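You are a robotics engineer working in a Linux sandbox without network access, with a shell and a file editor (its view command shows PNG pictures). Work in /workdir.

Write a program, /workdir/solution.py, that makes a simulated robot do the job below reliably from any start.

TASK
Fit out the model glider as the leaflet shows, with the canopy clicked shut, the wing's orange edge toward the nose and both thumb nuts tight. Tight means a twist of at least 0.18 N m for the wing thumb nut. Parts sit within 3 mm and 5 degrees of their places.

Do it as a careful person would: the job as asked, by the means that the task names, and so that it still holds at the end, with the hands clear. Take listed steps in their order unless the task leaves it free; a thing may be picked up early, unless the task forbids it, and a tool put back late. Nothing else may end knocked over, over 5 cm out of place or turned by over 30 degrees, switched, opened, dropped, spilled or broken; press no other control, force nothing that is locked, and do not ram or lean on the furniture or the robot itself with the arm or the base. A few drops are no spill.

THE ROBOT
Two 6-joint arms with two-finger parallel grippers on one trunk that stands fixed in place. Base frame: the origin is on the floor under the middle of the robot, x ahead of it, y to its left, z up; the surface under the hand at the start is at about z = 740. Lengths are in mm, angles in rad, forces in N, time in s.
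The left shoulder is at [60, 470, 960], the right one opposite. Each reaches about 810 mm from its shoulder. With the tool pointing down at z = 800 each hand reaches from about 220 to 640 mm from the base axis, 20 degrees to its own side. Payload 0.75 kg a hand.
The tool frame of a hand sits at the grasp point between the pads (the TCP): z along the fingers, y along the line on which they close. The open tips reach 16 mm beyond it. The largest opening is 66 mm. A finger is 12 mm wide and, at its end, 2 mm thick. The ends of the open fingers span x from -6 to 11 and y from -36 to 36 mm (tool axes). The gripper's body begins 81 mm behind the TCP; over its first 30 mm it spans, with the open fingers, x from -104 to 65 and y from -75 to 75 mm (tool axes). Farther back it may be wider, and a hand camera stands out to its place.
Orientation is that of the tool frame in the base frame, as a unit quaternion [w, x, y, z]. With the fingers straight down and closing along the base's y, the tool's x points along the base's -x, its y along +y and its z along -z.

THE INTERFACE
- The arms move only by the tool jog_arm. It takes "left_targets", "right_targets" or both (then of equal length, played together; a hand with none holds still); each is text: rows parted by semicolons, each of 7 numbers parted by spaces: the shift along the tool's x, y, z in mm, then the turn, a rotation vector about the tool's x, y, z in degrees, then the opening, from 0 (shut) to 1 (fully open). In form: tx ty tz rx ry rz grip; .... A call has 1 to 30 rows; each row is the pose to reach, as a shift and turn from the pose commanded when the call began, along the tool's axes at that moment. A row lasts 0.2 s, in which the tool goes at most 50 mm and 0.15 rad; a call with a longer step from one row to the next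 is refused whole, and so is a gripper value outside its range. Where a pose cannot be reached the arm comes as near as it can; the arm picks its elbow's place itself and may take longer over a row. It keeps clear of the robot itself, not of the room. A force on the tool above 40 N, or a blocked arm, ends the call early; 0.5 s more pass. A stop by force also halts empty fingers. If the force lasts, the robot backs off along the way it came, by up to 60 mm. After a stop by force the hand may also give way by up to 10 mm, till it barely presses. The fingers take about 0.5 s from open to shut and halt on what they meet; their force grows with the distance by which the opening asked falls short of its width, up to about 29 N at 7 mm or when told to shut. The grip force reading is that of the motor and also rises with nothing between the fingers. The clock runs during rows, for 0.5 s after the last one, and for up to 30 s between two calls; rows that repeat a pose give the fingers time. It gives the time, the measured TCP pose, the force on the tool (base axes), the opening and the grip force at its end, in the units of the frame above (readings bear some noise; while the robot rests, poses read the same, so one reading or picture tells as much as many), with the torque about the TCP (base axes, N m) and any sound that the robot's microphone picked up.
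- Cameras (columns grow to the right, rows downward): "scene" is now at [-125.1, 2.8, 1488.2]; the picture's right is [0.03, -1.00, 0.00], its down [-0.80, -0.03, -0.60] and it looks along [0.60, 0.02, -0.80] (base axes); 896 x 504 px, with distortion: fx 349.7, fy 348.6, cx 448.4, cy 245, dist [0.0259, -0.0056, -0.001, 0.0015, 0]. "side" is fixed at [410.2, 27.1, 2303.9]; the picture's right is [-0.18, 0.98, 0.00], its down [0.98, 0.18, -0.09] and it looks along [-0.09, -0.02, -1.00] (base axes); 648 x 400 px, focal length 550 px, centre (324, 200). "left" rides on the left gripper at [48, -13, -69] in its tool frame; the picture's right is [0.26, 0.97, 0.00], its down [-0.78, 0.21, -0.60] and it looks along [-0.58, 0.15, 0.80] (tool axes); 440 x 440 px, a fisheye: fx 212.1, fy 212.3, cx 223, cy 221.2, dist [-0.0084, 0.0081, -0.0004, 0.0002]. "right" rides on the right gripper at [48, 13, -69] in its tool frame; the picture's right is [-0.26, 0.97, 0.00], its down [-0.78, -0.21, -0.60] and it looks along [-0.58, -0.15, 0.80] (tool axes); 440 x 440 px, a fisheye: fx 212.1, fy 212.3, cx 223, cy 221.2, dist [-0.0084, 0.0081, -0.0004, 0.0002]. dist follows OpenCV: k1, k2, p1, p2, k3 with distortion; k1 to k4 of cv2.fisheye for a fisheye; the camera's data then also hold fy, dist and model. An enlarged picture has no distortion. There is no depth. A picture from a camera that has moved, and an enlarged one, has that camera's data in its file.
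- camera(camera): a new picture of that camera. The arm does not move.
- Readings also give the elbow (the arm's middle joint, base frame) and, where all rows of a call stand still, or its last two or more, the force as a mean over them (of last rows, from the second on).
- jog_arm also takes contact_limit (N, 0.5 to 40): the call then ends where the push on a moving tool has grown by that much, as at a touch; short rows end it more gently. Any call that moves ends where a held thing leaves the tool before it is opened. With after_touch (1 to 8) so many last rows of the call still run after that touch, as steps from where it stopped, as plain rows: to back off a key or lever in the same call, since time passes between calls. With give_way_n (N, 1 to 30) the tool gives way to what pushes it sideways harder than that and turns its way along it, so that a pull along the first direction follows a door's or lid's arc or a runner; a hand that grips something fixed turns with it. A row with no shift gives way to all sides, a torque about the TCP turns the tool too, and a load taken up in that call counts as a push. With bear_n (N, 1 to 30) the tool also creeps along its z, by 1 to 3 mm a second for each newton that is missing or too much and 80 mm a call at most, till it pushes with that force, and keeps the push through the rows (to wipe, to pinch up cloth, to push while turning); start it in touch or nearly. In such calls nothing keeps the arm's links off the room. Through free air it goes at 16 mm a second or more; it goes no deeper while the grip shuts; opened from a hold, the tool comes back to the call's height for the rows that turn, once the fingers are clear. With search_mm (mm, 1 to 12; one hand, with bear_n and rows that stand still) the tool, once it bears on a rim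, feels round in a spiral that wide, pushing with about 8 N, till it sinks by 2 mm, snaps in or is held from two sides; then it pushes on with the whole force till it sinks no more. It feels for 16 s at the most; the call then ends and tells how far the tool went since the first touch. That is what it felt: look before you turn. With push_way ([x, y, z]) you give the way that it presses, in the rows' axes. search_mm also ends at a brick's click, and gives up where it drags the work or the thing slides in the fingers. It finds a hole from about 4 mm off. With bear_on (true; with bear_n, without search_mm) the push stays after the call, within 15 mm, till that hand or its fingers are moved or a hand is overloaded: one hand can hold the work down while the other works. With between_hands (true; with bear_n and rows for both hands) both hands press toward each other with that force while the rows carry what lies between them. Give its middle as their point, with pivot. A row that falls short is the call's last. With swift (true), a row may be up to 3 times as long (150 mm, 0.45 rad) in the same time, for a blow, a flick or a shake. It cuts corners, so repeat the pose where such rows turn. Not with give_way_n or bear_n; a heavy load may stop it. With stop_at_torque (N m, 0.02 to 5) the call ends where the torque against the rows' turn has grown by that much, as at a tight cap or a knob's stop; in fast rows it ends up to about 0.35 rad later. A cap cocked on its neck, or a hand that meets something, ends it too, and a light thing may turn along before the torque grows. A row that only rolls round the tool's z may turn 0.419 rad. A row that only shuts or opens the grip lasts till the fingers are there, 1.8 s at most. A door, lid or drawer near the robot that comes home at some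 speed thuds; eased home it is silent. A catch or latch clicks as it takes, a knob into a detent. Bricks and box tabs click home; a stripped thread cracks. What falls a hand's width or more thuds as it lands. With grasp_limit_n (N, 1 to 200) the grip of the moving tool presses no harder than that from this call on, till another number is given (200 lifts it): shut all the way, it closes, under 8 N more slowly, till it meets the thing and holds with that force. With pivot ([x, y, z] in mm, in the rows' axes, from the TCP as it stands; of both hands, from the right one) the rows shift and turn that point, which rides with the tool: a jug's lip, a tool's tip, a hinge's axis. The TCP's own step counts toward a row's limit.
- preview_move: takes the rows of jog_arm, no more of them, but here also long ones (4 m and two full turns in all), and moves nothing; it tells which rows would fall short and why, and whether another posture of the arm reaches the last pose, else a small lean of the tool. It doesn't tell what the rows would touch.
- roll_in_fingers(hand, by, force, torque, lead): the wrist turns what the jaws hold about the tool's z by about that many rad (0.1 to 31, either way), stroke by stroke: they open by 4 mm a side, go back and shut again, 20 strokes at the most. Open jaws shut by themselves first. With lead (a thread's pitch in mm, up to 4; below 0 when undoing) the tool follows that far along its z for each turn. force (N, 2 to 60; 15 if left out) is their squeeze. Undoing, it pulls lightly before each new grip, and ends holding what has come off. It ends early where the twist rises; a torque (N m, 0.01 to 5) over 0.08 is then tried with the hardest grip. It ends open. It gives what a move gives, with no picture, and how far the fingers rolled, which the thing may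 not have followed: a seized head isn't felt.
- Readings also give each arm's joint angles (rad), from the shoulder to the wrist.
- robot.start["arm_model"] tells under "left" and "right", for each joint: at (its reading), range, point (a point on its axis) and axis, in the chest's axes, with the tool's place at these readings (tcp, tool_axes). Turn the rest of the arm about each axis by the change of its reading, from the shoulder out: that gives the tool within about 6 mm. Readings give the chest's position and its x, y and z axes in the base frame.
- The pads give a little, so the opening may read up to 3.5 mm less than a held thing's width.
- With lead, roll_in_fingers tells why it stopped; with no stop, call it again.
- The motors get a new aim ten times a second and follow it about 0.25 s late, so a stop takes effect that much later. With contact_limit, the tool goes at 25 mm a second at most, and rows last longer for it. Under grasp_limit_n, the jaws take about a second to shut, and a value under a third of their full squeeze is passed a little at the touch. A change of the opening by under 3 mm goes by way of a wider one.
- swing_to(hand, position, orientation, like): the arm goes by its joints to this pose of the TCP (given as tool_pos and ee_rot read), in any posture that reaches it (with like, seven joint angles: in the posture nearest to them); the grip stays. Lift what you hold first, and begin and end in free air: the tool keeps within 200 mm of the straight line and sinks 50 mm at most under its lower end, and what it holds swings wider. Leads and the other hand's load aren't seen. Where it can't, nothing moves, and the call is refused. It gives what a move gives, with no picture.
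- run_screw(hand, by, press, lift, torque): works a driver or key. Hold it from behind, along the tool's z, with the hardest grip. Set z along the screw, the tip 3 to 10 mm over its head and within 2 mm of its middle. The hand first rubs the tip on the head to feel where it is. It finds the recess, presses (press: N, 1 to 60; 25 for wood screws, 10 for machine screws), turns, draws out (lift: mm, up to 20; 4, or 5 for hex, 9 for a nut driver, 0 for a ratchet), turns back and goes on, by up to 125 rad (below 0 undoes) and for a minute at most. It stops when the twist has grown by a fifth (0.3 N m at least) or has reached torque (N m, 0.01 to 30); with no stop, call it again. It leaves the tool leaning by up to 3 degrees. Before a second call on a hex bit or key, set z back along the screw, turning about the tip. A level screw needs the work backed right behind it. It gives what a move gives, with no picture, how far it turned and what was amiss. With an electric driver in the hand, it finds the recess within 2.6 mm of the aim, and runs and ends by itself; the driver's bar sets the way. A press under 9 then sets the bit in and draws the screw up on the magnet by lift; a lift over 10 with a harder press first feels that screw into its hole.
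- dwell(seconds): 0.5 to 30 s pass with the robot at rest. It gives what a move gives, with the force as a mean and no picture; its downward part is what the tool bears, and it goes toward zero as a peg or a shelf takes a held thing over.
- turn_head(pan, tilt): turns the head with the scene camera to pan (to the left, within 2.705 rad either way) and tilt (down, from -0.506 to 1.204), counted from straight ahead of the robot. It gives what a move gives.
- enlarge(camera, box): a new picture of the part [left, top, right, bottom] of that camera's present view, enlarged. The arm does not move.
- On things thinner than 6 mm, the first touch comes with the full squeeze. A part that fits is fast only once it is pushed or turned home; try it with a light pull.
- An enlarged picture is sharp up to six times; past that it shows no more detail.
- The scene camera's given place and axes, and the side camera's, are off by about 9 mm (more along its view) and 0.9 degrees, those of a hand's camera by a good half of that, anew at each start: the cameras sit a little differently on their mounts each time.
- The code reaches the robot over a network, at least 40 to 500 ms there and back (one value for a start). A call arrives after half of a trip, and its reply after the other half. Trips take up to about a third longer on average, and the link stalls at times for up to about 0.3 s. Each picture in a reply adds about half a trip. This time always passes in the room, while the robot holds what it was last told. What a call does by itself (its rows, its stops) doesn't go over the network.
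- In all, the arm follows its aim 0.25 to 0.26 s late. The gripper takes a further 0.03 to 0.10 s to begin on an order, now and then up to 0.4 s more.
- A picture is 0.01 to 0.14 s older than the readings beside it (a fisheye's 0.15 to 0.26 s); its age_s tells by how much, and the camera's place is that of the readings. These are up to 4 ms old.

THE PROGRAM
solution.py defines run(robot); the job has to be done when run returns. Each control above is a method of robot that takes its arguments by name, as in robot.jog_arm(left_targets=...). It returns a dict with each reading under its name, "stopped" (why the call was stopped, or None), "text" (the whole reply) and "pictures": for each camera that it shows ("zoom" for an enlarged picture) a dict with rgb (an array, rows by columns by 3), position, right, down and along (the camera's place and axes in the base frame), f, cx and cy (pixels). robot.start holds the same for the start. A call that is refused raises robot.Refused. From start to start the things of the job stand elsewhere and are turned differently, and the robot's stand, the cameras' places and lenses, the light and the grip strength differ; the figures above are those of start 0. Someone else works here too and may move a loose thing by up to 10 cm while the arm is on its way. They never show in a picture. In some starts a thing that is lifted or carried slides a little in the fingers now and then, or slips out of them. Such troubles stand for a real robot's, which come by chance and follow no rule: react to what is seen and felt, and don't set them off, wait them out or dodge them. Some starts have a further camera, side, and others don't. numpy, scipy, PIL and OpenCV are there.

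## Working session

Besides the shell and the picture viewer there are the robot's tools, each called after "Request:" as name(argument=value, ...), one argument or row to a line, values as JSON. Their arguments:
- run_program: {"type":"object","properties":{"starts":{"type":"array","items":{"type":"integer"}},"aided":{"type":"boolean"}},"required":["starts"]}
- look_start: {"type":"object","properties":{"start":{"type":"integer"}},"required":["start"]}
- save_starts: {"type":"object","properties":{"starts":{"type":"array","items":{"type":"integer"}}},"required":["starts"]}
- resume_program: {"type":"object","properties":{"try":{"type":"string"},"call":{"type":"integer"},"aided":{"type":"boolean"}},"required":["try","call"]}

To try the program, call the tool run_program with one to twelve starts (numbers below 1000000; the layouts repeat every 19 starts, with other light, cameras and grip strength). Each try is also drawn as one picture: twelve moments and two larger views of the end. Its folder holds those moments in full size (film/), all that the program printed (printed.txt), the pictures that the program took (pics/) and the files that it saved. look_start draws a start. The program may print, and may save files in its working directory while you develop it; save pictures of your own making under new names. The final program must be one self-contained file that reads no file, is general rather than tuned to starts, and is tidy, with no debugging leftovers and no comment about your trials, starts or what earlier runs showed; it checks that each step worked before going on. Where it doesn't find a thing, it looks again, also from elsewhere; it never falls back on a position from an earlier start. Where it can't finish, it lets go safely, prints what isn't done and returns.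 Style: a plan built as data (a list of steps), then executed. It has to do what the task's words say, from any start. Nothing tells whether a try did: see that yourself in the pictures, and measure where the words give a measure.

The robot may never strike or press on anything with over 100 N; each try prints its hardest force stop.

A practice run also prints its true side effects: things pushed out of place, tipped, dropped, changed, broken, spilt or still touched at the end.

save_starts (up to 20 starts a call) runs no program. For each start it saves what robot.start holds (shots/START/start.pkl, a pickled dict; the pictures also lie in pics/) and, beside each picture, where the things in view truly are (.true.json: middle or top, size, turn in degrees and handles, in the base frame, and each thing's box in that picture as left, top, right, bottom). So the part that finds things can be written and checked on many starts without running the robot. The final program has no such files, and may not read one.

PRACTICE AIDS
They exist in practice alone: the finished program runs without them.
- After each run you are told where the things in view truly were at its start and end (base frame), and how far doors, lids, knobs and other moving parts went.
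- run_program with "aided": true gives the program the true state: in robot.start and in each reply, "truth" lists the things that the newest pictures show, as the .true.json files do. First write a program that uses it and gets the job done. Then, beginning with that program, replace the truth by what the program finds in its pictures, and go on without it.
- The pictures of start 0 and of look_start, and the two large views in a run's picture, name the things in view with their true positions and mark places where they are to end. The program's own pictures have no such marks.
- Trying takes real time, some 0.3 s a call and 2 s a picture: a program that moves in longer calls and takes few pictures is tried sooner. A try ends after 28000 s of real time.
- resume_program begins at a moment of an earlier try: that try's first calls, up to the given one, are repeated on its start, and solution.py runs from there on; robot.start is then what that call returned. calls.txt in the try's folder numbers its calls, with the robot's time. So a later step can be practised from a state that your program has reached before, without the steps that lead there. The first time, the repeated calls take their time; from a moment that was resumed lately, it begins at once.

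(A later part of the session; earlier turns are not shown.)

Request:
run_program(
  starts=[222,223,224,225,226,227,228,230,236,238,240,259],
)

```text
start 222: the program ran to its end; ended at 1680 s after 947 calls; force stops 0; side effects: none; picture: runs/025_start222/film.png
truly, at the start (base frame, mm): glider fuselage middle [405.0, -37.0, 801.0], turned -90.0 degrees; nose ballast middle [451.0, 356.0, 764.0], turned 108.0 degrees; model battery middle [417.0, 300.0, 764.0], turned 147.0 degrees; flight logger middle [305.0, 200.0, 764.0], turned -90.0 degrees; glider wing middle [295.0, -45.0, 766.0], turned 0.0 degrees; wingtip sensor middle [239.0, -293.0, 758.0], turned 107.0 degrees; wingtip sensor middle [458.0, -490.0, 758.0], turned -109.0 degrees; tailplane middle [435.0, -315.0, 766.0], turned -90.0 degrees; tail fin middle [470.0, -418.0, 789.0], turned -90.0 degrees; glider nose middle [485.0, 303.0, 785.0], turned 88.0 degrees; canopy middle [283.0, 394.0, 767.0], turned -37.0 degrees; wing thumb nut middle [405.0, -457.0, 759.0], turned 176.0 degrees; wing thumb nut middle [267.0, -489.0, 752.0], turned -33.0 degrees; glider kit board middle [395.0, -45.0, 771.0], turned -90.0 degrees; glider leaflet middle [730.0, -30.0, 873.0], turned -89.0 degrees
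truly, at the end (base frame, mm): glider fuselage middle [401.0, -55.0, 801.0], turned -96.0 degrees; nose ballast middle [413.0, 69.0, 839.0], turned 84.0 degrees; flight logger middle [406.0, -5.0, 839.0], turned -96.0 degrees; glider wing middle [400.0, -69.0, 831.0], turned -96.0 degrees; wingtip sensor middle [250.0, -45.0, 846.0], turned 85.0 degrees; wingtip sensor middle [552.0, -76.0, 846.0], turned 23.0 degrees; tailplane middle [385.0, -216.0, 831.0], turned -96.0 degrees; tail fin middle [384.0, -219.0, 872.0], turned -96.0 degrees; glider nose middle [420.0, 133.0, 809.0], turned -6.0 degrees; canopy middle [409.0, 31.0, 843.0], turned 84.0 degrees; wing thumb nut middle [429.0, -71.0, 843.0], turned -133.0 degrees; wing thumb nut middle [369.0, -65.0, 843.0], turned -43.0 degrees; test rod middle [570.0, -710.0, 930.0], turned 95.0 degrees; test rod middle [570.0, -770.0, 930.0], turned 96.0 degrees; test rod middle [570.0, -830.0, 930.0], turned 87.0 degrees
Couldn't click the canopy shut: the left hand was stopped on its way (stopped in row 1 (left hand): the held thing left the tool; the commanded pose is now the measured one).
The glider is fitted out.

start 223: the program ran to its end; ended at 1664 s after 963 calls; force stops 0; side effects: none; picture: runs/025_start223/film.png
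truly, at the start (base frame, mm): glider fuselage middle [505.0, 13.0, 801.0], turned -90.0 degrees; nose ballast middle [363.0, 419.0, 764.0], turned -176.0 degrees; model battery middle [477.0, 349.0, 764.0], turned -175.0 degrees; flight logger middle [531.0, 323.0, 764.0], turned -92.0 degrees; glider wing middle [395.0, 5.0, 766.0], turned 0.0 degrees; wingtip sensor middle [665.0, -266.0, 758.0], turned 169.0 degrees; wingtip sensor middle [421.0, -462.0, 758.0], turned 77.0 degrees; tailplane middle [535.0, -265.0, 766.0], turned -90.0 degrees; tail fin middle [570.0, -368.0, 789.0], turned -90.0 degrees; glider nose middle [585.0, 353.0, 785.0], turned 89.0 degrees; canopy middle [554.0, 458.0, 765.0], turned -139.0 degrees; wing thumb nut middle [617.0, -387.0, 759.0], turned 112.0 degrees; wing thumb nut middle [348.0, -382.0, 750.0], turned 120.0 degrees; glider kit board middle [495.0, 5.0, 771.0], turned -90.0 degrees; test rod middle [670.0, -720.0, 930.0], turned 96.0 degrees; test rod middle [670.0, -780.0, 930.0], turned 87.0 degrees
truly, at the end (base frame, mm): glider fuselage middle [498.0, 13.0, 801.0], turned -91.0 degrees; nose ballast middle [501.0, 137.0, 839.0], turned 89.0 degrees; model battery middle [500.0, 102.0, 839.0], turned -91.0 degrees; flight logger middle [499.0, 64.0, 839.0], turned 89.0 degrees; glider wing middle [498.0, 0.0, 831.0], turned -91.0 degrees; wingtip sensor middle [650.0, 5.0, 846.0], turned 148.0 degrees; wingtip sensor middle [346.0, 11.0, 846.0], turned 89.0 degrees; tailplane middle [495.0, -147.0, 831.0], turned -91.0 degrees; tail fin middle [495.0, -150.0, 872.0], turned -91.0 degrees; glider nose middle [503.0, 203.0, 809.0], turned -1.0 degrees; canopy middle [500.0, 100.0, 843.0], turned 89.0 degrees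; wing thumb nut middle [528.0, 0.0, 843.0], turned 100.0 degrees; wing thumb nut middle [468.0, 1.0, 843.0], turned 151.0 degrees; test rod middle [670.0, -660.0, 930.0], turned 95.0 degrees; test rod middle [670.0, -720.0, 930.0], turned 96.0 degrees
The glider is fitted out.

start 224: the program ran to its end; ended at 1576 s after 923 calls; force stops 0; side effects: none; picture: runs/025_start224/film.png
truly, at the start (base frame, mm): glider fuselage middle [405.0, -37.0, 801.0], turned -90.0 degrees; nose ballast middle [276.0, 436.0, 752.0], turned 14.0 degrees; model battery middle [284.0, 298.0, 764.0], turned -161.0 degrees; flight logger middle [270.0, 403.0, 754.0], turned 157.0 degrees; glider wing middle [295.0, -45.0, 766.0], turned 0.0 degrees; wingtip sensor middle [311.0, -305.0, 770.0], turned 27.0 degrees; wingtip sensor middle [262.0, -253.0, 770.0], turned 136.0 degrees; tailplane middle [435.0, -315.0, 766.0], turned -90.0 degrees; tail fin middle [470.0, -418.0, 789.0], turned -90.0 degrees; glider nose middle [485.0, 303.0, 786.0], turned 89.0 degrees; canopy middle [398.0, 403.0, 764.0], turned 165.0 degrees; wing thumb nut middle [570.0, -236.0, 747.0], turned 176.0 degrees; wing thumb nut middle [247.0, -365.0, 752.0], turned 90.0 degrees; glider kit board middle [395.0, -45.0, 771.0], turned -90.0 degrees
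truly, at the end (base frame, mm): glider fuselage middle [396.0, -50.0, 801.0], turned -99.0 degrees; nose ballast middle [414.0, 73.0, 839.0], turned 82.0 degrees; model battery middle [410.0, 37.0, 839.0], turned -98.0 degrees; flight logger middle [404.0, -1.0, 839.0], turned -99.0 degrees; glider wing middle [394.0, -63.0, 831.0], turned -99.0 degrees; wingtip sensor middle [546.0, -78.0, 846.0], turned -39.0 degrees; wingtip sensor middle [244.0, -33.0, 846.0], turned 144.0 degrees; tailplane middle [372.0, -209.0, 831.0], turned -99.0 degrees; tail fin middle [372.0, -212.0, 872.0], turned -99.0 degrees; glider nose middle [425.0, 137.0, 809.0], turned -8.0 degrees; canopy middle [409.0, 35.0, 843.0], turned 81.0 degrees; wing thumb nut middle [424.0, -68.0, 843.0], turned 153.0 degrees; wing thumb nut middle [365.0, -59.0, 843.0], turned -179.0 degrees; test rod middle [570.0, -710.0, 930.0], turned 95.0 degrees; test rod middle [570.0, -770.0, 930.0], turned 96.0 degrees; test rod middle [570.0, -830.0, 930.0], turned 87.0 degrees
The glider is fitted out.

start 225: the program ran to its end; ended at 1630 s after 958 calls; force stops 0; side effects: none; picture: runs/025_start225/film.png
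truly, at the start (base frame, mm): glider fuselage middle [455.0, 63.0, 801.0], turned -90.0 degrees; nose ballast middle [374.0, 515.0, 752.0], turned 141.0 degrees; model battery middle [484.0, 520.0, 753.0], turned -170.0 degrees; flight logger middle [293.0, 488.0, 752.0], turned 11.0 degrees; glider wing middle [345.0, 55.0, 766.0], turned 0.0 degrees; wingtip sensor middle [576.0, -294.0, 770.0], turned -124.0 degrees; wingtip sensor middle [560.0, -338.0, 770.0], turned 45.0 degrees; tailplane middle [485.0, -215.0, 766.0], turned -90.0 degrees; tail fin middle [520.0, -318.0, 789.0], turned -90.0 degrees; glider nose middle [535.0, 403.0, 786.0], turned 88.0 degrees; canopy middle [440.0, 375.0, 768.0], turned -90.0 degrees; wing thumb nut middle [605.0, -340.0, 747.0], turned -146.0 degrees; wing thumb nut middle [295.0, -275.0, 747.0], turned 131.0 degrees; glider kit board middle [445.0, 55.0, 771.0], turned -90.0 degrees
truly, at the end (base frame, mm): glider fuselage middle [451.0, 62.0, 801.0], turned -91.0 degrees; nose ballast middle [455.0, 186.0, 839.0], turned 89.0 degrees; model battery middle [454.0, 150.0, 839.0], turned 89.0 degrees; flight logger middle [453.0, 113.0, 839.0], turned 89.0 degrees; glider wing middle [452.0, 49.0, 831.0], turned -91.0 degrees; wingtip sensor middle [300.0, 60.0, 846.0], turned -150.0 degrees; wingtip sensor middle [604.0, 53.0, 846.0], turned 27.0 degrees; tailplane middle [448.0, -99.0, 831.0], turned -91.0 degrees; tail fin middle [448.0, -101.0, 872.0], turned -91.0 degrees; glider nose middle [456.0, 252.0, 809.0], turned 179.0 degrees; canopy middle [453.0, 149.0, 843.0], turned -91.0 degrees; wing thumb nut middle [481.0, 49.0, 843.0], turned -171.0 degrees; wing thumb nut middle [421.0, 50.0, 843.0], turned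 97.0 degrees; test rod middle [620.0, -610.0, 930.0], turned 95.0 degrees; test rod middle [620.0, -670.0, 930.0], turned 96.0 degrees; test rod middle [620.0, -730.0, 930.0], turned 87.0 degrees
The glider is fitted out.

start 226: the program ran to its end; ended at 1488 s after 921 calls; force stops 0; side effects: none; picture: runs/025_start226/film.png
truly, at the start (base frame, mm): glider fuselage middle [405.0, -37.0, 801.0], turned -90.0 degrees; nose ballast middle [335.0, 362.0, 764.0], turned -166.0 degrees; model battery middle [389.0, 326.0, 764.0], turned -83.0 degrees; flight logger middle [417.0, 414.0, 753.0], turned 138.0 degrees; glider wing middle [295.0, -45.0, 766.0], turned 0.0 degrees; wingtip sensor middle [297.0, -488.0, 751.0], turned 159.0 degrees; wingtip sensor middle [438.0, -440.0, 770.0], turned -109.0 degrees; tailplane middle [435.0, -315.0, 766.0], turned -90.0 degrees; tail fin middle [470.0, -418.0, 789.0], turned -90.0 degrees; glider nose middle [485.0, 303.0, 786.0], turned 89.0 degrees; canopy middle [285.0, 417.0, 756.0], turned -4.0 degrees; wing thumb nut middle [347.0, -529.0, 747.0], turned 134.0 degrees; wing thumb nut middle [285.0, -269.0, 759.0], turned -1.0 degrees; glider kit board middle [395.0, -45.0, 771.0], turned -90.0 degrees; glider leaflet middle [726.0, -25.0, 873.0], turned -94.0 degrees
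truly, at the end (base frame, mm): glider fuselage middle [404.0, -48.0, 801.0], turned -95.0 degrees; nose ballast middle [416.0, 76.0, 839.0], turned -95.0 degrees; model battery middle [412.0, 40.0, 839.0], turned -95.0 degrees; flight logger middle [408.0, 3.0, 839.0], turned 85.0 degrees; glider wing middle [403.0, -60.0, 831.0], turned -96.0 degrees; wingtip sensor middle [252.0, -37.0, 846.0], turned -35.0 degrees; wingtip sensor middle [555.0, -67.0, 846.0], turned 84.0 degrees; tailplane middle [389.0, -208.0, 831.0], turned -96.0 degrees; tail fin middle [388.0, -211.0, 872.0], turned -96.0 degrees; glider nose middle [422.0, 141.0, 809.0], turned -5.0 degrees; canopy middle [412.0, 38.0, 843.0], turned 85.0 degrees; wing thumb nut middle [373.0, -58.0, 843.0], turned 157.0 degrees; wing thumb nut middle [432.0, -63.0, 843.0], turned 35.0 degrees; test rod middle [570.0, -710.0, 930.0], turned 95.0 degrees; test rod middle [570.0, -770.0, 930.0], turned 96.0 degrees; test rod middle [570.0, -830.0, 930.0], turned 87.0 degrees
The glider is fitted out.

start 227: the program ran to its end; ended at 1568 s after 864 calls; force stops 0; side effects: none; picture: runs/025_start227/film.png
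truly, at the start (base frame, mm): glider fuselage middle [355.0, -87.0, 801.0], turned -90.0 degrees; nose ballast middle [335.0, 330.0, 764.0], turned 25.0 degrees; model battery middle [213.0, 252.0, 764.0], turned -32.0 degrees; flight logger middle [255.0, 150.0, 764.0], turned -90.0 degrees; glider wing middle [245.0, -95.0, 766.0], turned 0.0 degrees; wingtip sensor middle [250.0, -332.0, 770.0], turned 16.0 degrees; wingtip sensor middle [353.0, -546.0, 758.0], turned 93.0 degrees; tailplane middle [385.0, -365.0, 766.0], turned -90.0 degrees; tail fin middle [420.0, -468.0, 789.0], turned -90.0 degrees; glider nose middle [435.0, 253.0, 785.0], turned 89.0 degrees; canopy middle [340.0, 225.0, 768.0], turned -90.0 degrees; wing thumb nut middle [500.0, -307.0, 747.0], turned 120.0 degrees; wing thumb nut middle [428.0, -565.0, 747.0], turned 111.0 degrees; glider kit board middle [345.0, -95.0, 771.0], turned -90.0 degrees; test rod middle [520.0, -760.0, 930.0], turned 95.0 degrees; glider leaflet middle [664.0, -107.0, 873.0], turned -91.0 degrees
truly, at the end (base frame, mm): glider fuselage middle [356.0, -99.0, 801.0], turned -93.0 degrees; nose ballast middle [362.0, 26.0, 839.0], turned 87.0 degrees; model battery middle [361.0, -10.0, 839.0], turned 87.0 degrees; flight logger middle [359.0, -48.0, 839.0], turned 87.0 degrees; glider wing middle [357.0, -111.0, 831.0], turned -93.0 degrees; wingtip sensor middle [205.0, -96.0, 846.0], turned 28.0 degrees; wingtip sensor middle [509.0, -109.0, 846.0], turned 26.0 degrees; tailplane middle [349.0, -260.0, 831.0], turned -93.0 degrees; tail fin middle [349.0, -262.0, 872.0], turned -93.0 degrees; glider nose middle [365.0, 91.0, 809.0], turned -2.0 degrees; canopy middle [360.0, -12.0, 843.0], turned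 -93.0 degrees; wing thumb nut middle [386.0, -113.0, 843.0], turned -19.0 degrees; wing thumb nut middle [326.0, -110.0, 843.0], turned 78.0 degrees; test rod middle [520.0, -760.0, 930.0], turned 95.0 degrees; test rod middle [520.0, -820.0, 930.0], turned 96.0 degrees
The glider is fitted out.

start 228: the program ran to its end; ended at 1627 s after 986 calls; force stops 0; side effects: none; picture: runs/025_start228/film.png
truly, at the start (base frame, mm): glider fuselage middle [405.0, -37.0, 801.0], turned -90.0 degrees; nose ballast middle [270.0, 368.0, 764.0], turned -4.0 degrees; model battery middle [305.0, 275.0, 764.0], turned -90.0 degrees; flight logger middle [257.0, 415.0, 752.0], turned -2.0 degrees; glider wing middle [295.0, -45.0, 766.0], turned 0.0 degrees; wingtip sensor middle [537.0, -527.0, 748.0], turned -58.0 degrees; wingtip sensor middle [338.0, -345.0, 770.0], turned 101.0 degrees; tailplane middle [435.0, -315.0, 766.0], turned -90.0 degrees; tail fin middle [470.0, -418.0, 789.0], turned -90.0 degrees; glider nose middle [485.0, 303.0, 786.0], turned 89.0 degrees; canopy middle [372.0, 337.0, 768.0], turned 92.0 degrees; wing thumb nut middle [328.0, -530.0, 747.0], turned -116.0 degrees; wing thumb nut middle [561.0, -388.0, 747.0], turned 29.0 degrees; glider kit board middle [395.0, -45.0, 771.0], turned -90.0 degrees
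truly, at the end (base frame, mm): glider fuselage middle [400.0, -46.0, 801.0], turned -94.0 degrees; nose ballast middle [409.0, 78.0, 839.0], turned -94.0 degrees; model battery middle [407.0, 43.0, 839.0], turned -94.0 degrees; flight logger middle [404.0, 4.0, 839.0], turned 86.0 degrees; glider wing middle [400.0, -59.0, 831.0], turned -94.0 degrees; wingtip sensor middle [249.0, -39.0, 846.0], turned 146.0 degrees; wingtip sensor middle [552.0, -62.0, 846.0], turned 26.0 degrees; tailplane middle [388.0, -207.0, 831.0], turned -94.0 degrees; tail fin middle [387.0, -210.0, 872.0], turned -94.0 degrees; glider nose middle [414.0, 143.0, 809.0], turned 175.0 degrees; canopy middle [406.0, 40.0, 843.0], turned 86.0 degrees; wing thumb nut middle [369.0, -57.0, 843.0], turned -70.0 degrees; wing thumb nut middle [429.0, -61.0, 843.0], turned -164.0 degrees; test rod middle [570.0, -710.0, 930.0], turned 95.0 degrees; test rod middle [570.0, -770.0, 930.0], turned 96.0 degrees; test rod middle [570.0, -830.0, 930.0], turned 87.0 degrees
Couldn't tighten the far thumb nut: the nut has climbed off its stud.
The glider is fitted out.

start 230: the program ran to its end; ended at 1423 s after 899 calls; force stops 0; side effects: none; picture: runs/025_start230/film.png
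truly, at the start (base frame, mm): glider fuselage middle [361.0, -86.0, 801.0], turned -90.0 degrees; nose ballast middle [407.0, 318.0, 764.0], turned 119.0 degrees; model battery middle [522.0, 307.0, 753.0], turned 79.0 degrees; flight logger middle [265.0, 370.0, 752.0], turned -21.0 degrees; glider wing middle [251.0, -93.0, 766.0], turned 0.0 degrees; wingtip sensor middle [519.0, -380.0, 758.0], turned -6.0 degrees; wingtip sensor middle [435.0, -569.0, 758.0], turned -26.0 degrees; tailplane middle [389.0, -364.0, 766.0], turned -90.0 degrees; tail fin middle [423.0, -467.0, 789.0], turned -90.0 degrees; glider nose middle [444.0, 254.0, 785.0], turned 88.0 degrees; canopy middle [312.0, 301.0, 768.0], turned 1.0 degrees; wing thumb nut middle [330.0, -569.0, 747.0], turned 75.0 degrees; wing thumb nut middle [242.0, -532.0, 752.0], turned -44.0 degrees; glider kit board middle [351.0, -94.0, 771.0], turned -90.0 degrees; glider leaflet middle [669.0, -93.0, 873.0], turned -87.0 degrees; green t-shirt middle [760.0, -449.0, 801.0], its own corners (two of the hem, then the upper outer ends) [[640.0, -473.0, 802.0], [642.0, -408.0, 799.0], [728.0, -379.0, 799.0], [727.0, -522.0, 801.0]], the middle of its top edge [634.0, -452.0, 797.0], 27% lying open
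truly, at the end (base frame, mm): glider fuselage middle [353.0, -99.0, 801.0], turned -97.0 degrees; nose ballast middle [369.0, 25.0, 839.0], turned 83.0 degrees; model battery middle [365.0, -12.0, 839.0], turned -97.0 degrees; flight logger middle [360.0, -49.0, 839.0], turned 83.0 degrees; glider wing middle [352.0, -112.0, 831.0], turned -97.0 degrees; wingtip sensor middle [504.0, -124.0, 846.0], turned -37.0 degrees; wingtip sensor middle [202.0, -85.0, 846.0], turned -37.0 degrees; tailplane middle [334.0, -259.0, 831.0], turned -97.0 degrees; tail fin middle [333.0, -262.0, 872.0], turned -97.0 degrees; glider nose middle [377.0, 90.0, 809.0], turned 172.0 degrees; canopy middle [364.0, -13.0, 843.0], turned 83.0 degrees; wing thumb nut middle [382.0, -116.0, 843.0], turned 44.0 degrees; wing thumb nut middle [322.0, -108.0, 843.0], turned -61.0 degrees; test rod middle [520.0, -760.0, 930.0], turned 95.0 degrees; test rod middle [520.0, -820.0, 930.0], turned 96.0 degrees
The glider is fitted out.

start 236: the program ran to its end; ended at 1745 s after 885 calls; force stops 0; side effects: none; picture: runs/025_start236/film.png
truly, at the start (base frame, mm): glider fuselage middle [405.0, 13.0, 801.0], turned -90.0 degrees; nose ballast middle [264.0, 341.0, 764.0], turned 175.0 degrees; model battery middle [262.0, 422.0, 764.0], turned 100.0 degrees; flight logger middle [365.0, 359.0, 764.0], turned -100.0 degrees; glider wing middle [295.0, 5.0, 766.0], turned 0.0 degrees; wingtip sensor middle [319.0, -444.0, 758.0], turned -121.0 degrees; wingtip sensor middle [433.0, -391.0, 770.0], turned 149.0 degrees; tailplane middle [435.0, -265.0, 766.0], turned -90.0 degrees; tail fin middle [470.0, -368.0, 789.0], turned -90.0 degrees; glider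 nose middle [485.0, 353.0, 786.0], turned 89.0 degrees; canopy middle [391.0, 477.0, 756.0], turned -14.0 degrees; wing thumb nut middle [296.0, -281.0, 759.0], turned 169.0 degrees; wing thumb nut middle [405.0, -486.0, 747.0], turned 118.0 degrees; glider kit board middle [395.0, 5.0, 771.0], turned -90.0 degrees
truly, at the end (base frame, mm): glider fuselage middle [403.0, 10.0, 801.0], turned -91.0 degrees; nose ballast middle [404.0, 134.0, 839.0], turned 89.0 degrees; model battery middle [404.0, 98.0, 839.0], turned 89.0 degrees; flight logger middle [403.0, 60.0, 839.0], turned -91.0 degrees; glider wing middle [402.0, -3.0, 831.0], turned -91.0 degrees; wingtip sensor middle [250.0, 8.0, 846.0], turned -151.0 degrees; wingtip sensor middle [554.0, 2.0, 846.0], turned 89.0 degrees; tailplane middle [400.0, -151.0, 831.0], turned -91.0 degrees; tail fin middle [400.0, -154.0, 872.0], turned -90.0 degrees; glider nose middle [405.0, 200.0, 809.0], turned 179.0 degrees; canopy middle [404.0, 97.0, 843.0], turned -91.0 degrees; wing thumb nut middle [432.0, -3.0, 843.0], turned 162.0 degrees; wing thumb nut middle [372.0, -2.0, 843.0], turned 82.0 degrees; test rod middle [570.0, -660.0, 930.0], turned 95.0 degrees; test rod middle [570.0, -720.0, 930.0], turned 96.0 degrees; test rod middle [570.0, -780.0, 930.0], turned 87.0 degrees
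The glider is fitted out.

start 238: the program ran to its end; ended at 1518 s after 923 calls; force stops 0; side effects: none; picture: runs/025_start238/film.png
truly, at the start (base frame, mm): glider fuselage middle [391.0, 63.0, 801.0], turned -90.0 degrees; nose ballast middle [385.0, 462.0, 764.0], turned -7.0 degrees; model battery middle [284.0, 468.0, 764.0], turned -45.0 degrees; flight logger middle [416.0, 288.0, 764.0], turned -158.0 degrees; glider wing middle [281.0, 54.0, 766.0], turned 0.0 degrees; wingtip sensor middle [403.0, -413.0, 758.0], turned 97.0 degrees; wingtip sensor middle [471.0, -408.0, 758.0], turned -79.0 degrees; tailplane middle [423.0, -215.0, 766.0], turned -90.0 degrees; tail fin middle [459.0, -318.0, 789.0], turned -90.0 degrees; glider nose middle [468.0, 404.0, 785.0], turned 89.0 degrees; canopy middle [373.0, 375.0, 768.0], turned -90.0 degrees; wing thumb nut middle [325.0, -409.0, 747.0], turned -32.0 degrees; wing thumb nut middle [582.0, -258.0, 747.0], turned -37.0 degrees; glider kit board middle [381.0, 55.0, 771.0], turned -90.0 degrees
truly, at the end (base frame, mm): glider fuselage middle [388.0, 61.0, 801.0], turned -91.0 degrees; nose ballast middle [390.0, 185.0, 839.0], turned -91.0 degrees; model battery middle [389.0, 149.0, 839.0], turned -91.0 degrees; flight logger middle [388.0, 112.0, 839.0], turned -91.0 degrees; glider wing middle [387.0, 49.0, 831.0], turned -91.0 degrees; wingtip sensor middle [235.0, 60.0, 846.0], turned 89.0 degrees; wingtip sensor middle [539.0, 54.0, 846.0], turned 90.0 degrees; tailplane middle [386.0, -99.0, 831.0], turned -91.0 degrees; tail fin middle [386.0, -102.0, 872.0], turned -91.0 degrees; glider nose middle [390.0, 251.0, 809.0], turned -1.0 degrees; canopy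 middle [389.0, 148.0, 843.0], turned -91.0 degrees; wing thumb nut middle [357.0, 49.0, 843.0], turned -79.0 degrees; wing thumb nut middle [417.0, 48.0, 843.0], turned -73.0 degrees; test rod middle [570.0, -610.0, 930.0], turned 95.0 degrees; test rod middle [570.0, -670.0, 930.0], turned 96.0 degrees; test rod middle [570.0, -730.0, 930.0], turned 87.0 degrees
Couldn't click the canopy shut: the left hand was stopped on its way (stopped in row 9 (left hand): the held thing left the tool; the commanded pose is now the measured one).
The glider is fitted out.

start 240: the program ran to its end; ended at 1908 s after 1178 calls; force stops 0; side effects: none; picture: runs/025_start240/film.png
truly, at the start (base frame, mm): glider fuselage middle [355.0, -87.0, 801.0], turned -90.0 degrees; nose ballast middle [328.0, 377.0, 752.0], turned 135.0 degrees; model battery middle [193.0, 249.0, 758.0], turned 4.0 degrees; flight logger middle [255.0, 150.0, 764.0], turned -90.0 degrees; glider wing middle [245.0, -95.0, 766.0], turned 0.0 degrees; wingtip sensor middle [401.0, -301.0, 770.0], turned 159.0 degrees; wingtip sensor middle [437.0, -265.0, 770.0], turned -64.0 degrees; tailplane middle [385.0, -365.0, 766.0], turned -90.0 degrees; tail fin middle [420.0, -468.0, 789.0], turned -90.0 degrees; glider nose middle [435.0, 253.0, 786.0], turned 88.0 degrees; canopy middle [340.0, 225.0, 768.0], turned -90.0 degrees; wing thumb nut middle [244.0, -555.0, 747.0], turned -134.0 degrees; wing thumb nut middle [291.0, -557.0, 747.0], turned 101.0 degrees; glider kit board middle [345.0, -95.0, 771.0], turned -90.0 degrees; glider leaflet middle [681.0, -96.0, 873.0], turned -96.0 degrees
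truly, at the end (base frame, mm): glider fuselage middle [354.0, -112.0, 801.0], turned -100.0 degrees; nose ballast middle [376.0, 11.0, 839.0], turned 80.0 degrees; model battery middle [370.0, -25.0, 839.0], turned 80.0 degrees; flight logger middle [363.0, -62.0, 839.0], turned 80.0 degrees; glider wing middle [353.0, -124.0, 831.0], turned -101.0 degrees; wingtip sensor middle [504.0, -144.0, 846.0], turned 139.0 degrees; wingtip sensor middle [205.0, -88.0, 846.0], turned -40.0 degrees; tailplane middle [326.0, -270.0, 831.0], turned -100.0 degrees; tail fin middle [326.0, -273.0, 872.0], turned -100.0 degrees; glider nose middle [388.0, 75.0, 809.0], turned -10.0 degrees; canopy middle [370.0, -27.0, 843.0], turned -100.0 degrees; wing thumb nut middle [323.0, -120.0, 843.0], turned -11.0 degrees; wing thumb nut middle [382.0, -130.0, 843.0], turned 0.0 degrees; test rod middle [520.0, -760.0, 930.0], turned 95.0 degrees; test rod middle [520.0, -820.0, 930.0], turned 96.0 degrees
Couldn't put the battery in its pocket: the battery slipped out of the fingers.
The glider is fitted out.

start 259: the program ran to its end; ended at 1608 s after 949 calls; force stops 1, the hardest at 40 N; side effects: none; picture: runs/025_start259/film.png
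truly, at the start (base frame, mm): glider fuselage middle [355.0, -87.0, 801.0], turned -90.0 degrees; nose ballast middle [328.0, 377.0, 752.0], turned 135.0 degrees; model battery middle [193.0, 249.0, 758.0], turned 4.0 degrees; flight logger middle [255.0, 150.0, 764.0], turned -90.0 degrees; glider wing middle [245.0, -95.0, 766.0], turned 0.0 degrees; wingtip sensor middle [401.0, -301.0, 770.0], turned 159.0 degrees; wingtip sensor middle [437.0, -265.0, 770.0], turned -64.0 degrees; tailplane middle [385.0, -365.0, 766.0], turned -90.0 degrees; tail fin middle [420.0, -468.0, 789.0], turned -90.0 degrees; glider nose middle [435.0, 253.0, 786.0], turned 88.0 degrees; canopy middle [340.0, 225.0, 768.0], turned -90.0 degrees; wing thumb nut middle [244.0, -555.0, 747.0], turned -134.0 degrees; wing thumb nut middle [291.0, -557.0, 747.0], turned 101.0 degrees; glider kit board middle [345.0, -95.0, 771.0], turned -90.0 degrees; glider leaflet middle [681.0, -96.0, 873.0], turned -96.0 degrees
truly, at the end (base frame, mm): glider fuselage middle [353.0, -107.0, 801.0], turned -97.0 degrees; nose ballast middle [368.0, 17.0, 839.0], turned 84.0 degrees; model battery middle [363.0, -19.0, 839.0], turned 83.0 degrees; flight logger middle [359.0, -57.0, 839.0], turned 83.0 degrees; glider wing middle [352.0, -120.0, 831.0], turned -97.0 degrees; wingtip sensor middle [202.0, -93.0, 846.0], turned 143.0 degrees; wingtip sensor middle [504.0, -130.0, 846.0], turned -97.0 degrees; tailplane middle [333.0, -267.0, 831.0], turned -97.0 degrees; tail fin middle [333.0, -270.0, 872.0], turned -97.0 degrees; glider nose middle [376.0, 81.0, 809.0], turned -7.0 degrees; canopy middle [363.0, -21.0, 843.0], turned -97.0 degrees; wing thumb nut middle [321.0, -116.0, 843.0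], turned -179.0 degrees; wing thumb nut middle [381.0, -123.0, 843.0], turned -138.0 degrees; test rod middle [520.0, -760.0, 930.0], turned 95.0 degrees; test rod middle [520.0, -820.0, 930.0], turned 96.0 degrees
The glider is fitted out.
```

```bash
cd /workdir && ls -la solution.py && wc solution.py && md5sum solution.py && ls runs | grep ^025 && ls runs/025_start259 && ls -la --time-style=full-iso runs/025_start222 | head -20
```

```text
-rw-r--r-- 1 agent agent 136193 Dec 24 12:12 solution.py
  2744  16722 136193 solution.py
10c81b73aeb2a482d8aa6d6bb6c0a6aa  solution.py
025_start222
025_start223
025_start224
025_start225
025_start226
025_start227
025_start228
025_start230
025_start236
025_start238
025_start240
025_start259
calls.txt
film
film.png
pics
printed.txt
solution.py
total 1672
drwxr-xr-x   4 agent agent    4096 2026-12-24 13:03:26.249740286 +0000 .
drwxr-xr-x 139 agent agent    4096 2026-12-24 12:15:04.449870602 +0000 ..
-rw-r--r--   1 agent agent   18688 1970-01-01 00:00:00.000000000 +0000 calls.txt
drwxr-xr-x   2 agent agent    4096 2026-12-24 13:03:26.133740291 +0000 film
-rw-r--r--   1 agent agent 1512690 1970-01-01 00:00:00.000000000 +0000 film.png
drwxr-xr-x   2 agent agent   20480 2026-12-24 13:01:57.133795727 +0000 pics
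-rw-r--r--   1 agent agent     201 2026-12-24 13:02:00.901744119 +0000 printed.txt
-rw-r--r--   1 agent agent  136193 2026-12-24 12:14:20.820975348 +0000 solution.py
```

View /workdir/runs/025_start259/film.png

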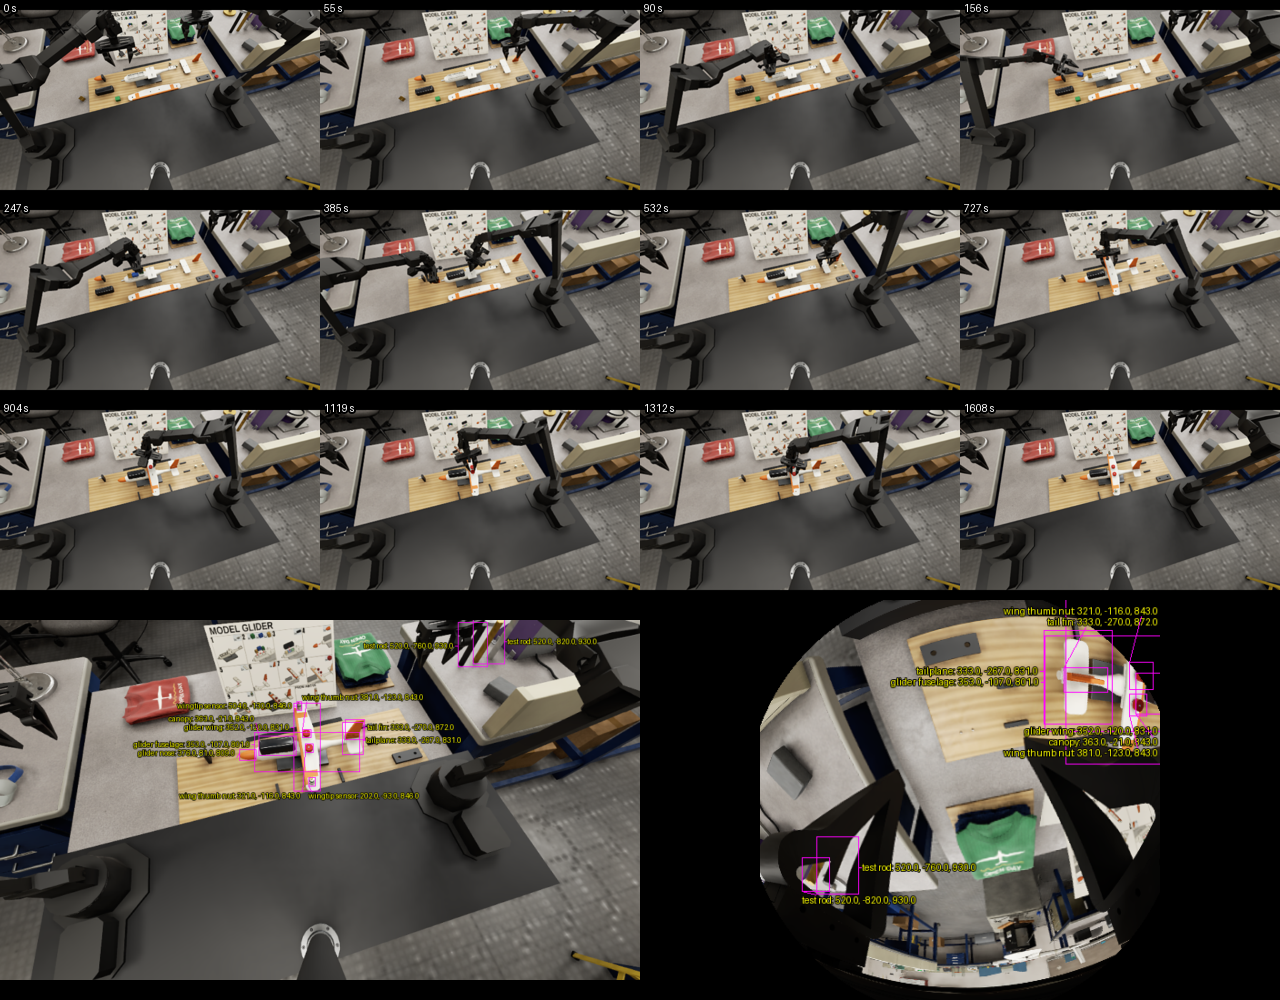

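View /workdir/runs/025_start222/film.png

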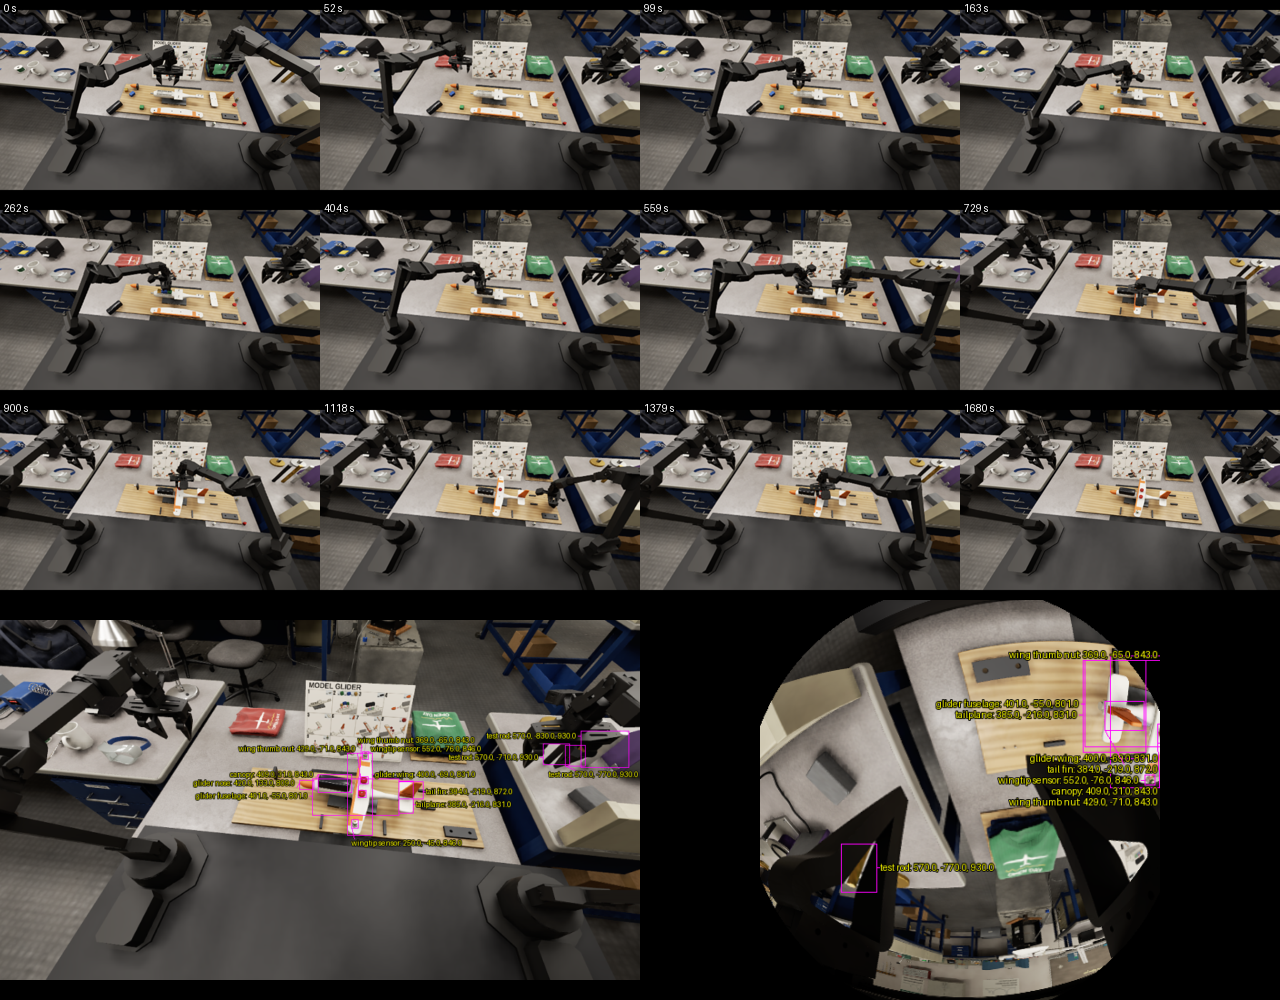

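```bash
cd /workdir && cmp solution.py runs/025_start259/solution.py && echo same; head -5 runs/025_start259/calls.txt; grep -n -i -E "force|stop" runs/025_start259/calls.txt | cut -c1-200 | head -30; echo; for d in runs/025_start*; do echo "== $d"; cat $d/printed.txt; done; ls runs/025_start259/film; cat w/seq.py
```

```text
same
1 4.3 s jog_arm
2 5.9 s jog_arm
3 7.0 s dwell
4 7.2 s camera
5 9.3 s jog_arm

== runs/025_start222
Couldn't click the canopy shut: the left hand was stopped on its way (stopped in row 1 (left hand): the held thing left the tool; the commanded pose is now the measured one).
The glider is fitted out.
== runs/025_start223
The glider is fitted out.
== runs/025_start224
The glider is fitted out.
== runs/025_start225
The glider is fitted out.
== runs/025_start226
The glider is fitted out.
== runs/025_start227
The glider is fitted out.
== runs/025_start228
Couldn't tighten the far thumb nut: the nut has climbed off its stud.
The glider is fitted out.
== runs/025_start230
The glider is fitted out.
== runs/025_start236
The glider is fitted out.
== runs/025_start238
Couldn't click the canopy shut: the left hand was stopped on its way (stopped in row 9 (left hand): the held thing left the tool; the commanded pose is now the measured one).
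The glider is fitted out.
== runs/025_start240
Couldn't put the battery in its pocket: the battery slipped out of the fingers.
The glider is fitted out.
== runs/025_start259
The glider is fitted out.
00_0s.png
01_55s.png
02_90s.png
03_156s.png
04_247s.png
05_385s.png
06_532s.png
07_727s.png
08_904s.png
09_1119s.png
10_1312s.png
11_1608s.png
import sys,glob,json,cv2,numpy as np
d,t0,t1=sys.argv[1],float(sys.argv[2]),float(sys.argv[3]); mode=sys.argv[4] if len(sys.argv)>4 else 'wide'
calls=[l.split() for l in open(d+'/calls.txt')]
cams=[(int(c[0]),float(c[1]),c[3]) for c in calls if c[3] in('camera','enlarge')]
fs=sorted(glob.glob(d+'/pics/*.png'),key=lambda f:int(f.split('/')[-1].split('_')[0])); fs=[f for f in fs if not f.split('/')[-1].startswith('000')]
print(len(cams),len(fs)); tiles=[]
for (n,t,k),f in zip(cams,fs):
    if t0<=t<=t1 and (mode=='all' or (k=='camera')==(mode=='wide')):
        j=json.load(open(f[:-4]+'.json')); im=cv2.resize(cv2.imread(f),(250,250),interpolation=cv2.INTER_AREA)
        cv2.putText(im,'%d %.0fs %s'%(n,t,f.split('/')[-1][:-4]),(2,12),0,.42,(0,255,255),1); cv2.putText(im,str(np.round(j['position']).astype(int)),(2,245),0,.42,(0,255,255),1); tiles.append(im)
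tiles=tiles[:42]
while len(tiles)%7: tiles.append(np.zeros_like(tiles[0]))
cv2.imwrite('/workdir/w/seq.png',np.vstack([np.hstack(tiles[i:i+7]) for i in range(0,len(tiles),7)]))
```

```bash
cd /workdir && cat > w/ends.py <<'E'
import glob,cv2,numpy as np
tiles=[]
for d in sorted(glob.glob('runs/025_start*')):
    f=sorted(glob.glob(d+'/film/*.png'))[-1]
    im=cv2.imread(f); h,w=im.shape[:2]
    hsv=cv2.cvtColor(im,cv2.COLOR_BGR2HSV)
    cx,cy=w//2,int(h*.40)
    c=im[max(cy-110,0):cy+110,cx-165:cx+165]
    c=cv2.resize(c,(495,330),interpolation=cv2.INTER_CUBIC)
    cv2.putText(c,d[-3:],(4,20),0,.7,(0,255,255),2); tiles.append(c)
print(im.shape)
cv2.imwrite('w/ends.png',np.vstack([np.hstack(tiles[i:i+3]) for i in range(0,12,3)]))
E
python3 w/ends.py; awk '{print $4}' runs/025_start259/calls.txt | sort | uniq -c; grep -n "stopped" solution.py | head -50
```

```text
(400, 640, 3)
    143 camera
    145 dwell
    117 enlarge
    544 jog_arm
876:        """Makes one call with a row for each commanded TCP pose. Returns why it was stopped, if it was."""
883:        if reply["stopped"] or "bear_n" in options:
885:        return reply["stopped"]
892:            stopped = self.jog(aims[first:first + 30], **options)
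893:            if stopped:
894:                return stopped
920:        stopped = self.command(rows, **options)
921:        if free and not stopped:
924:        return stopped
1587:    stopped = hand.follow(*(moving or legs[-1:]), step=32 if hand.holding else 45, **options)
1588:    if stopped:
1589:        raise Trouble(f"the {hand.side} hand was stopped on its way ({stopped})")
```

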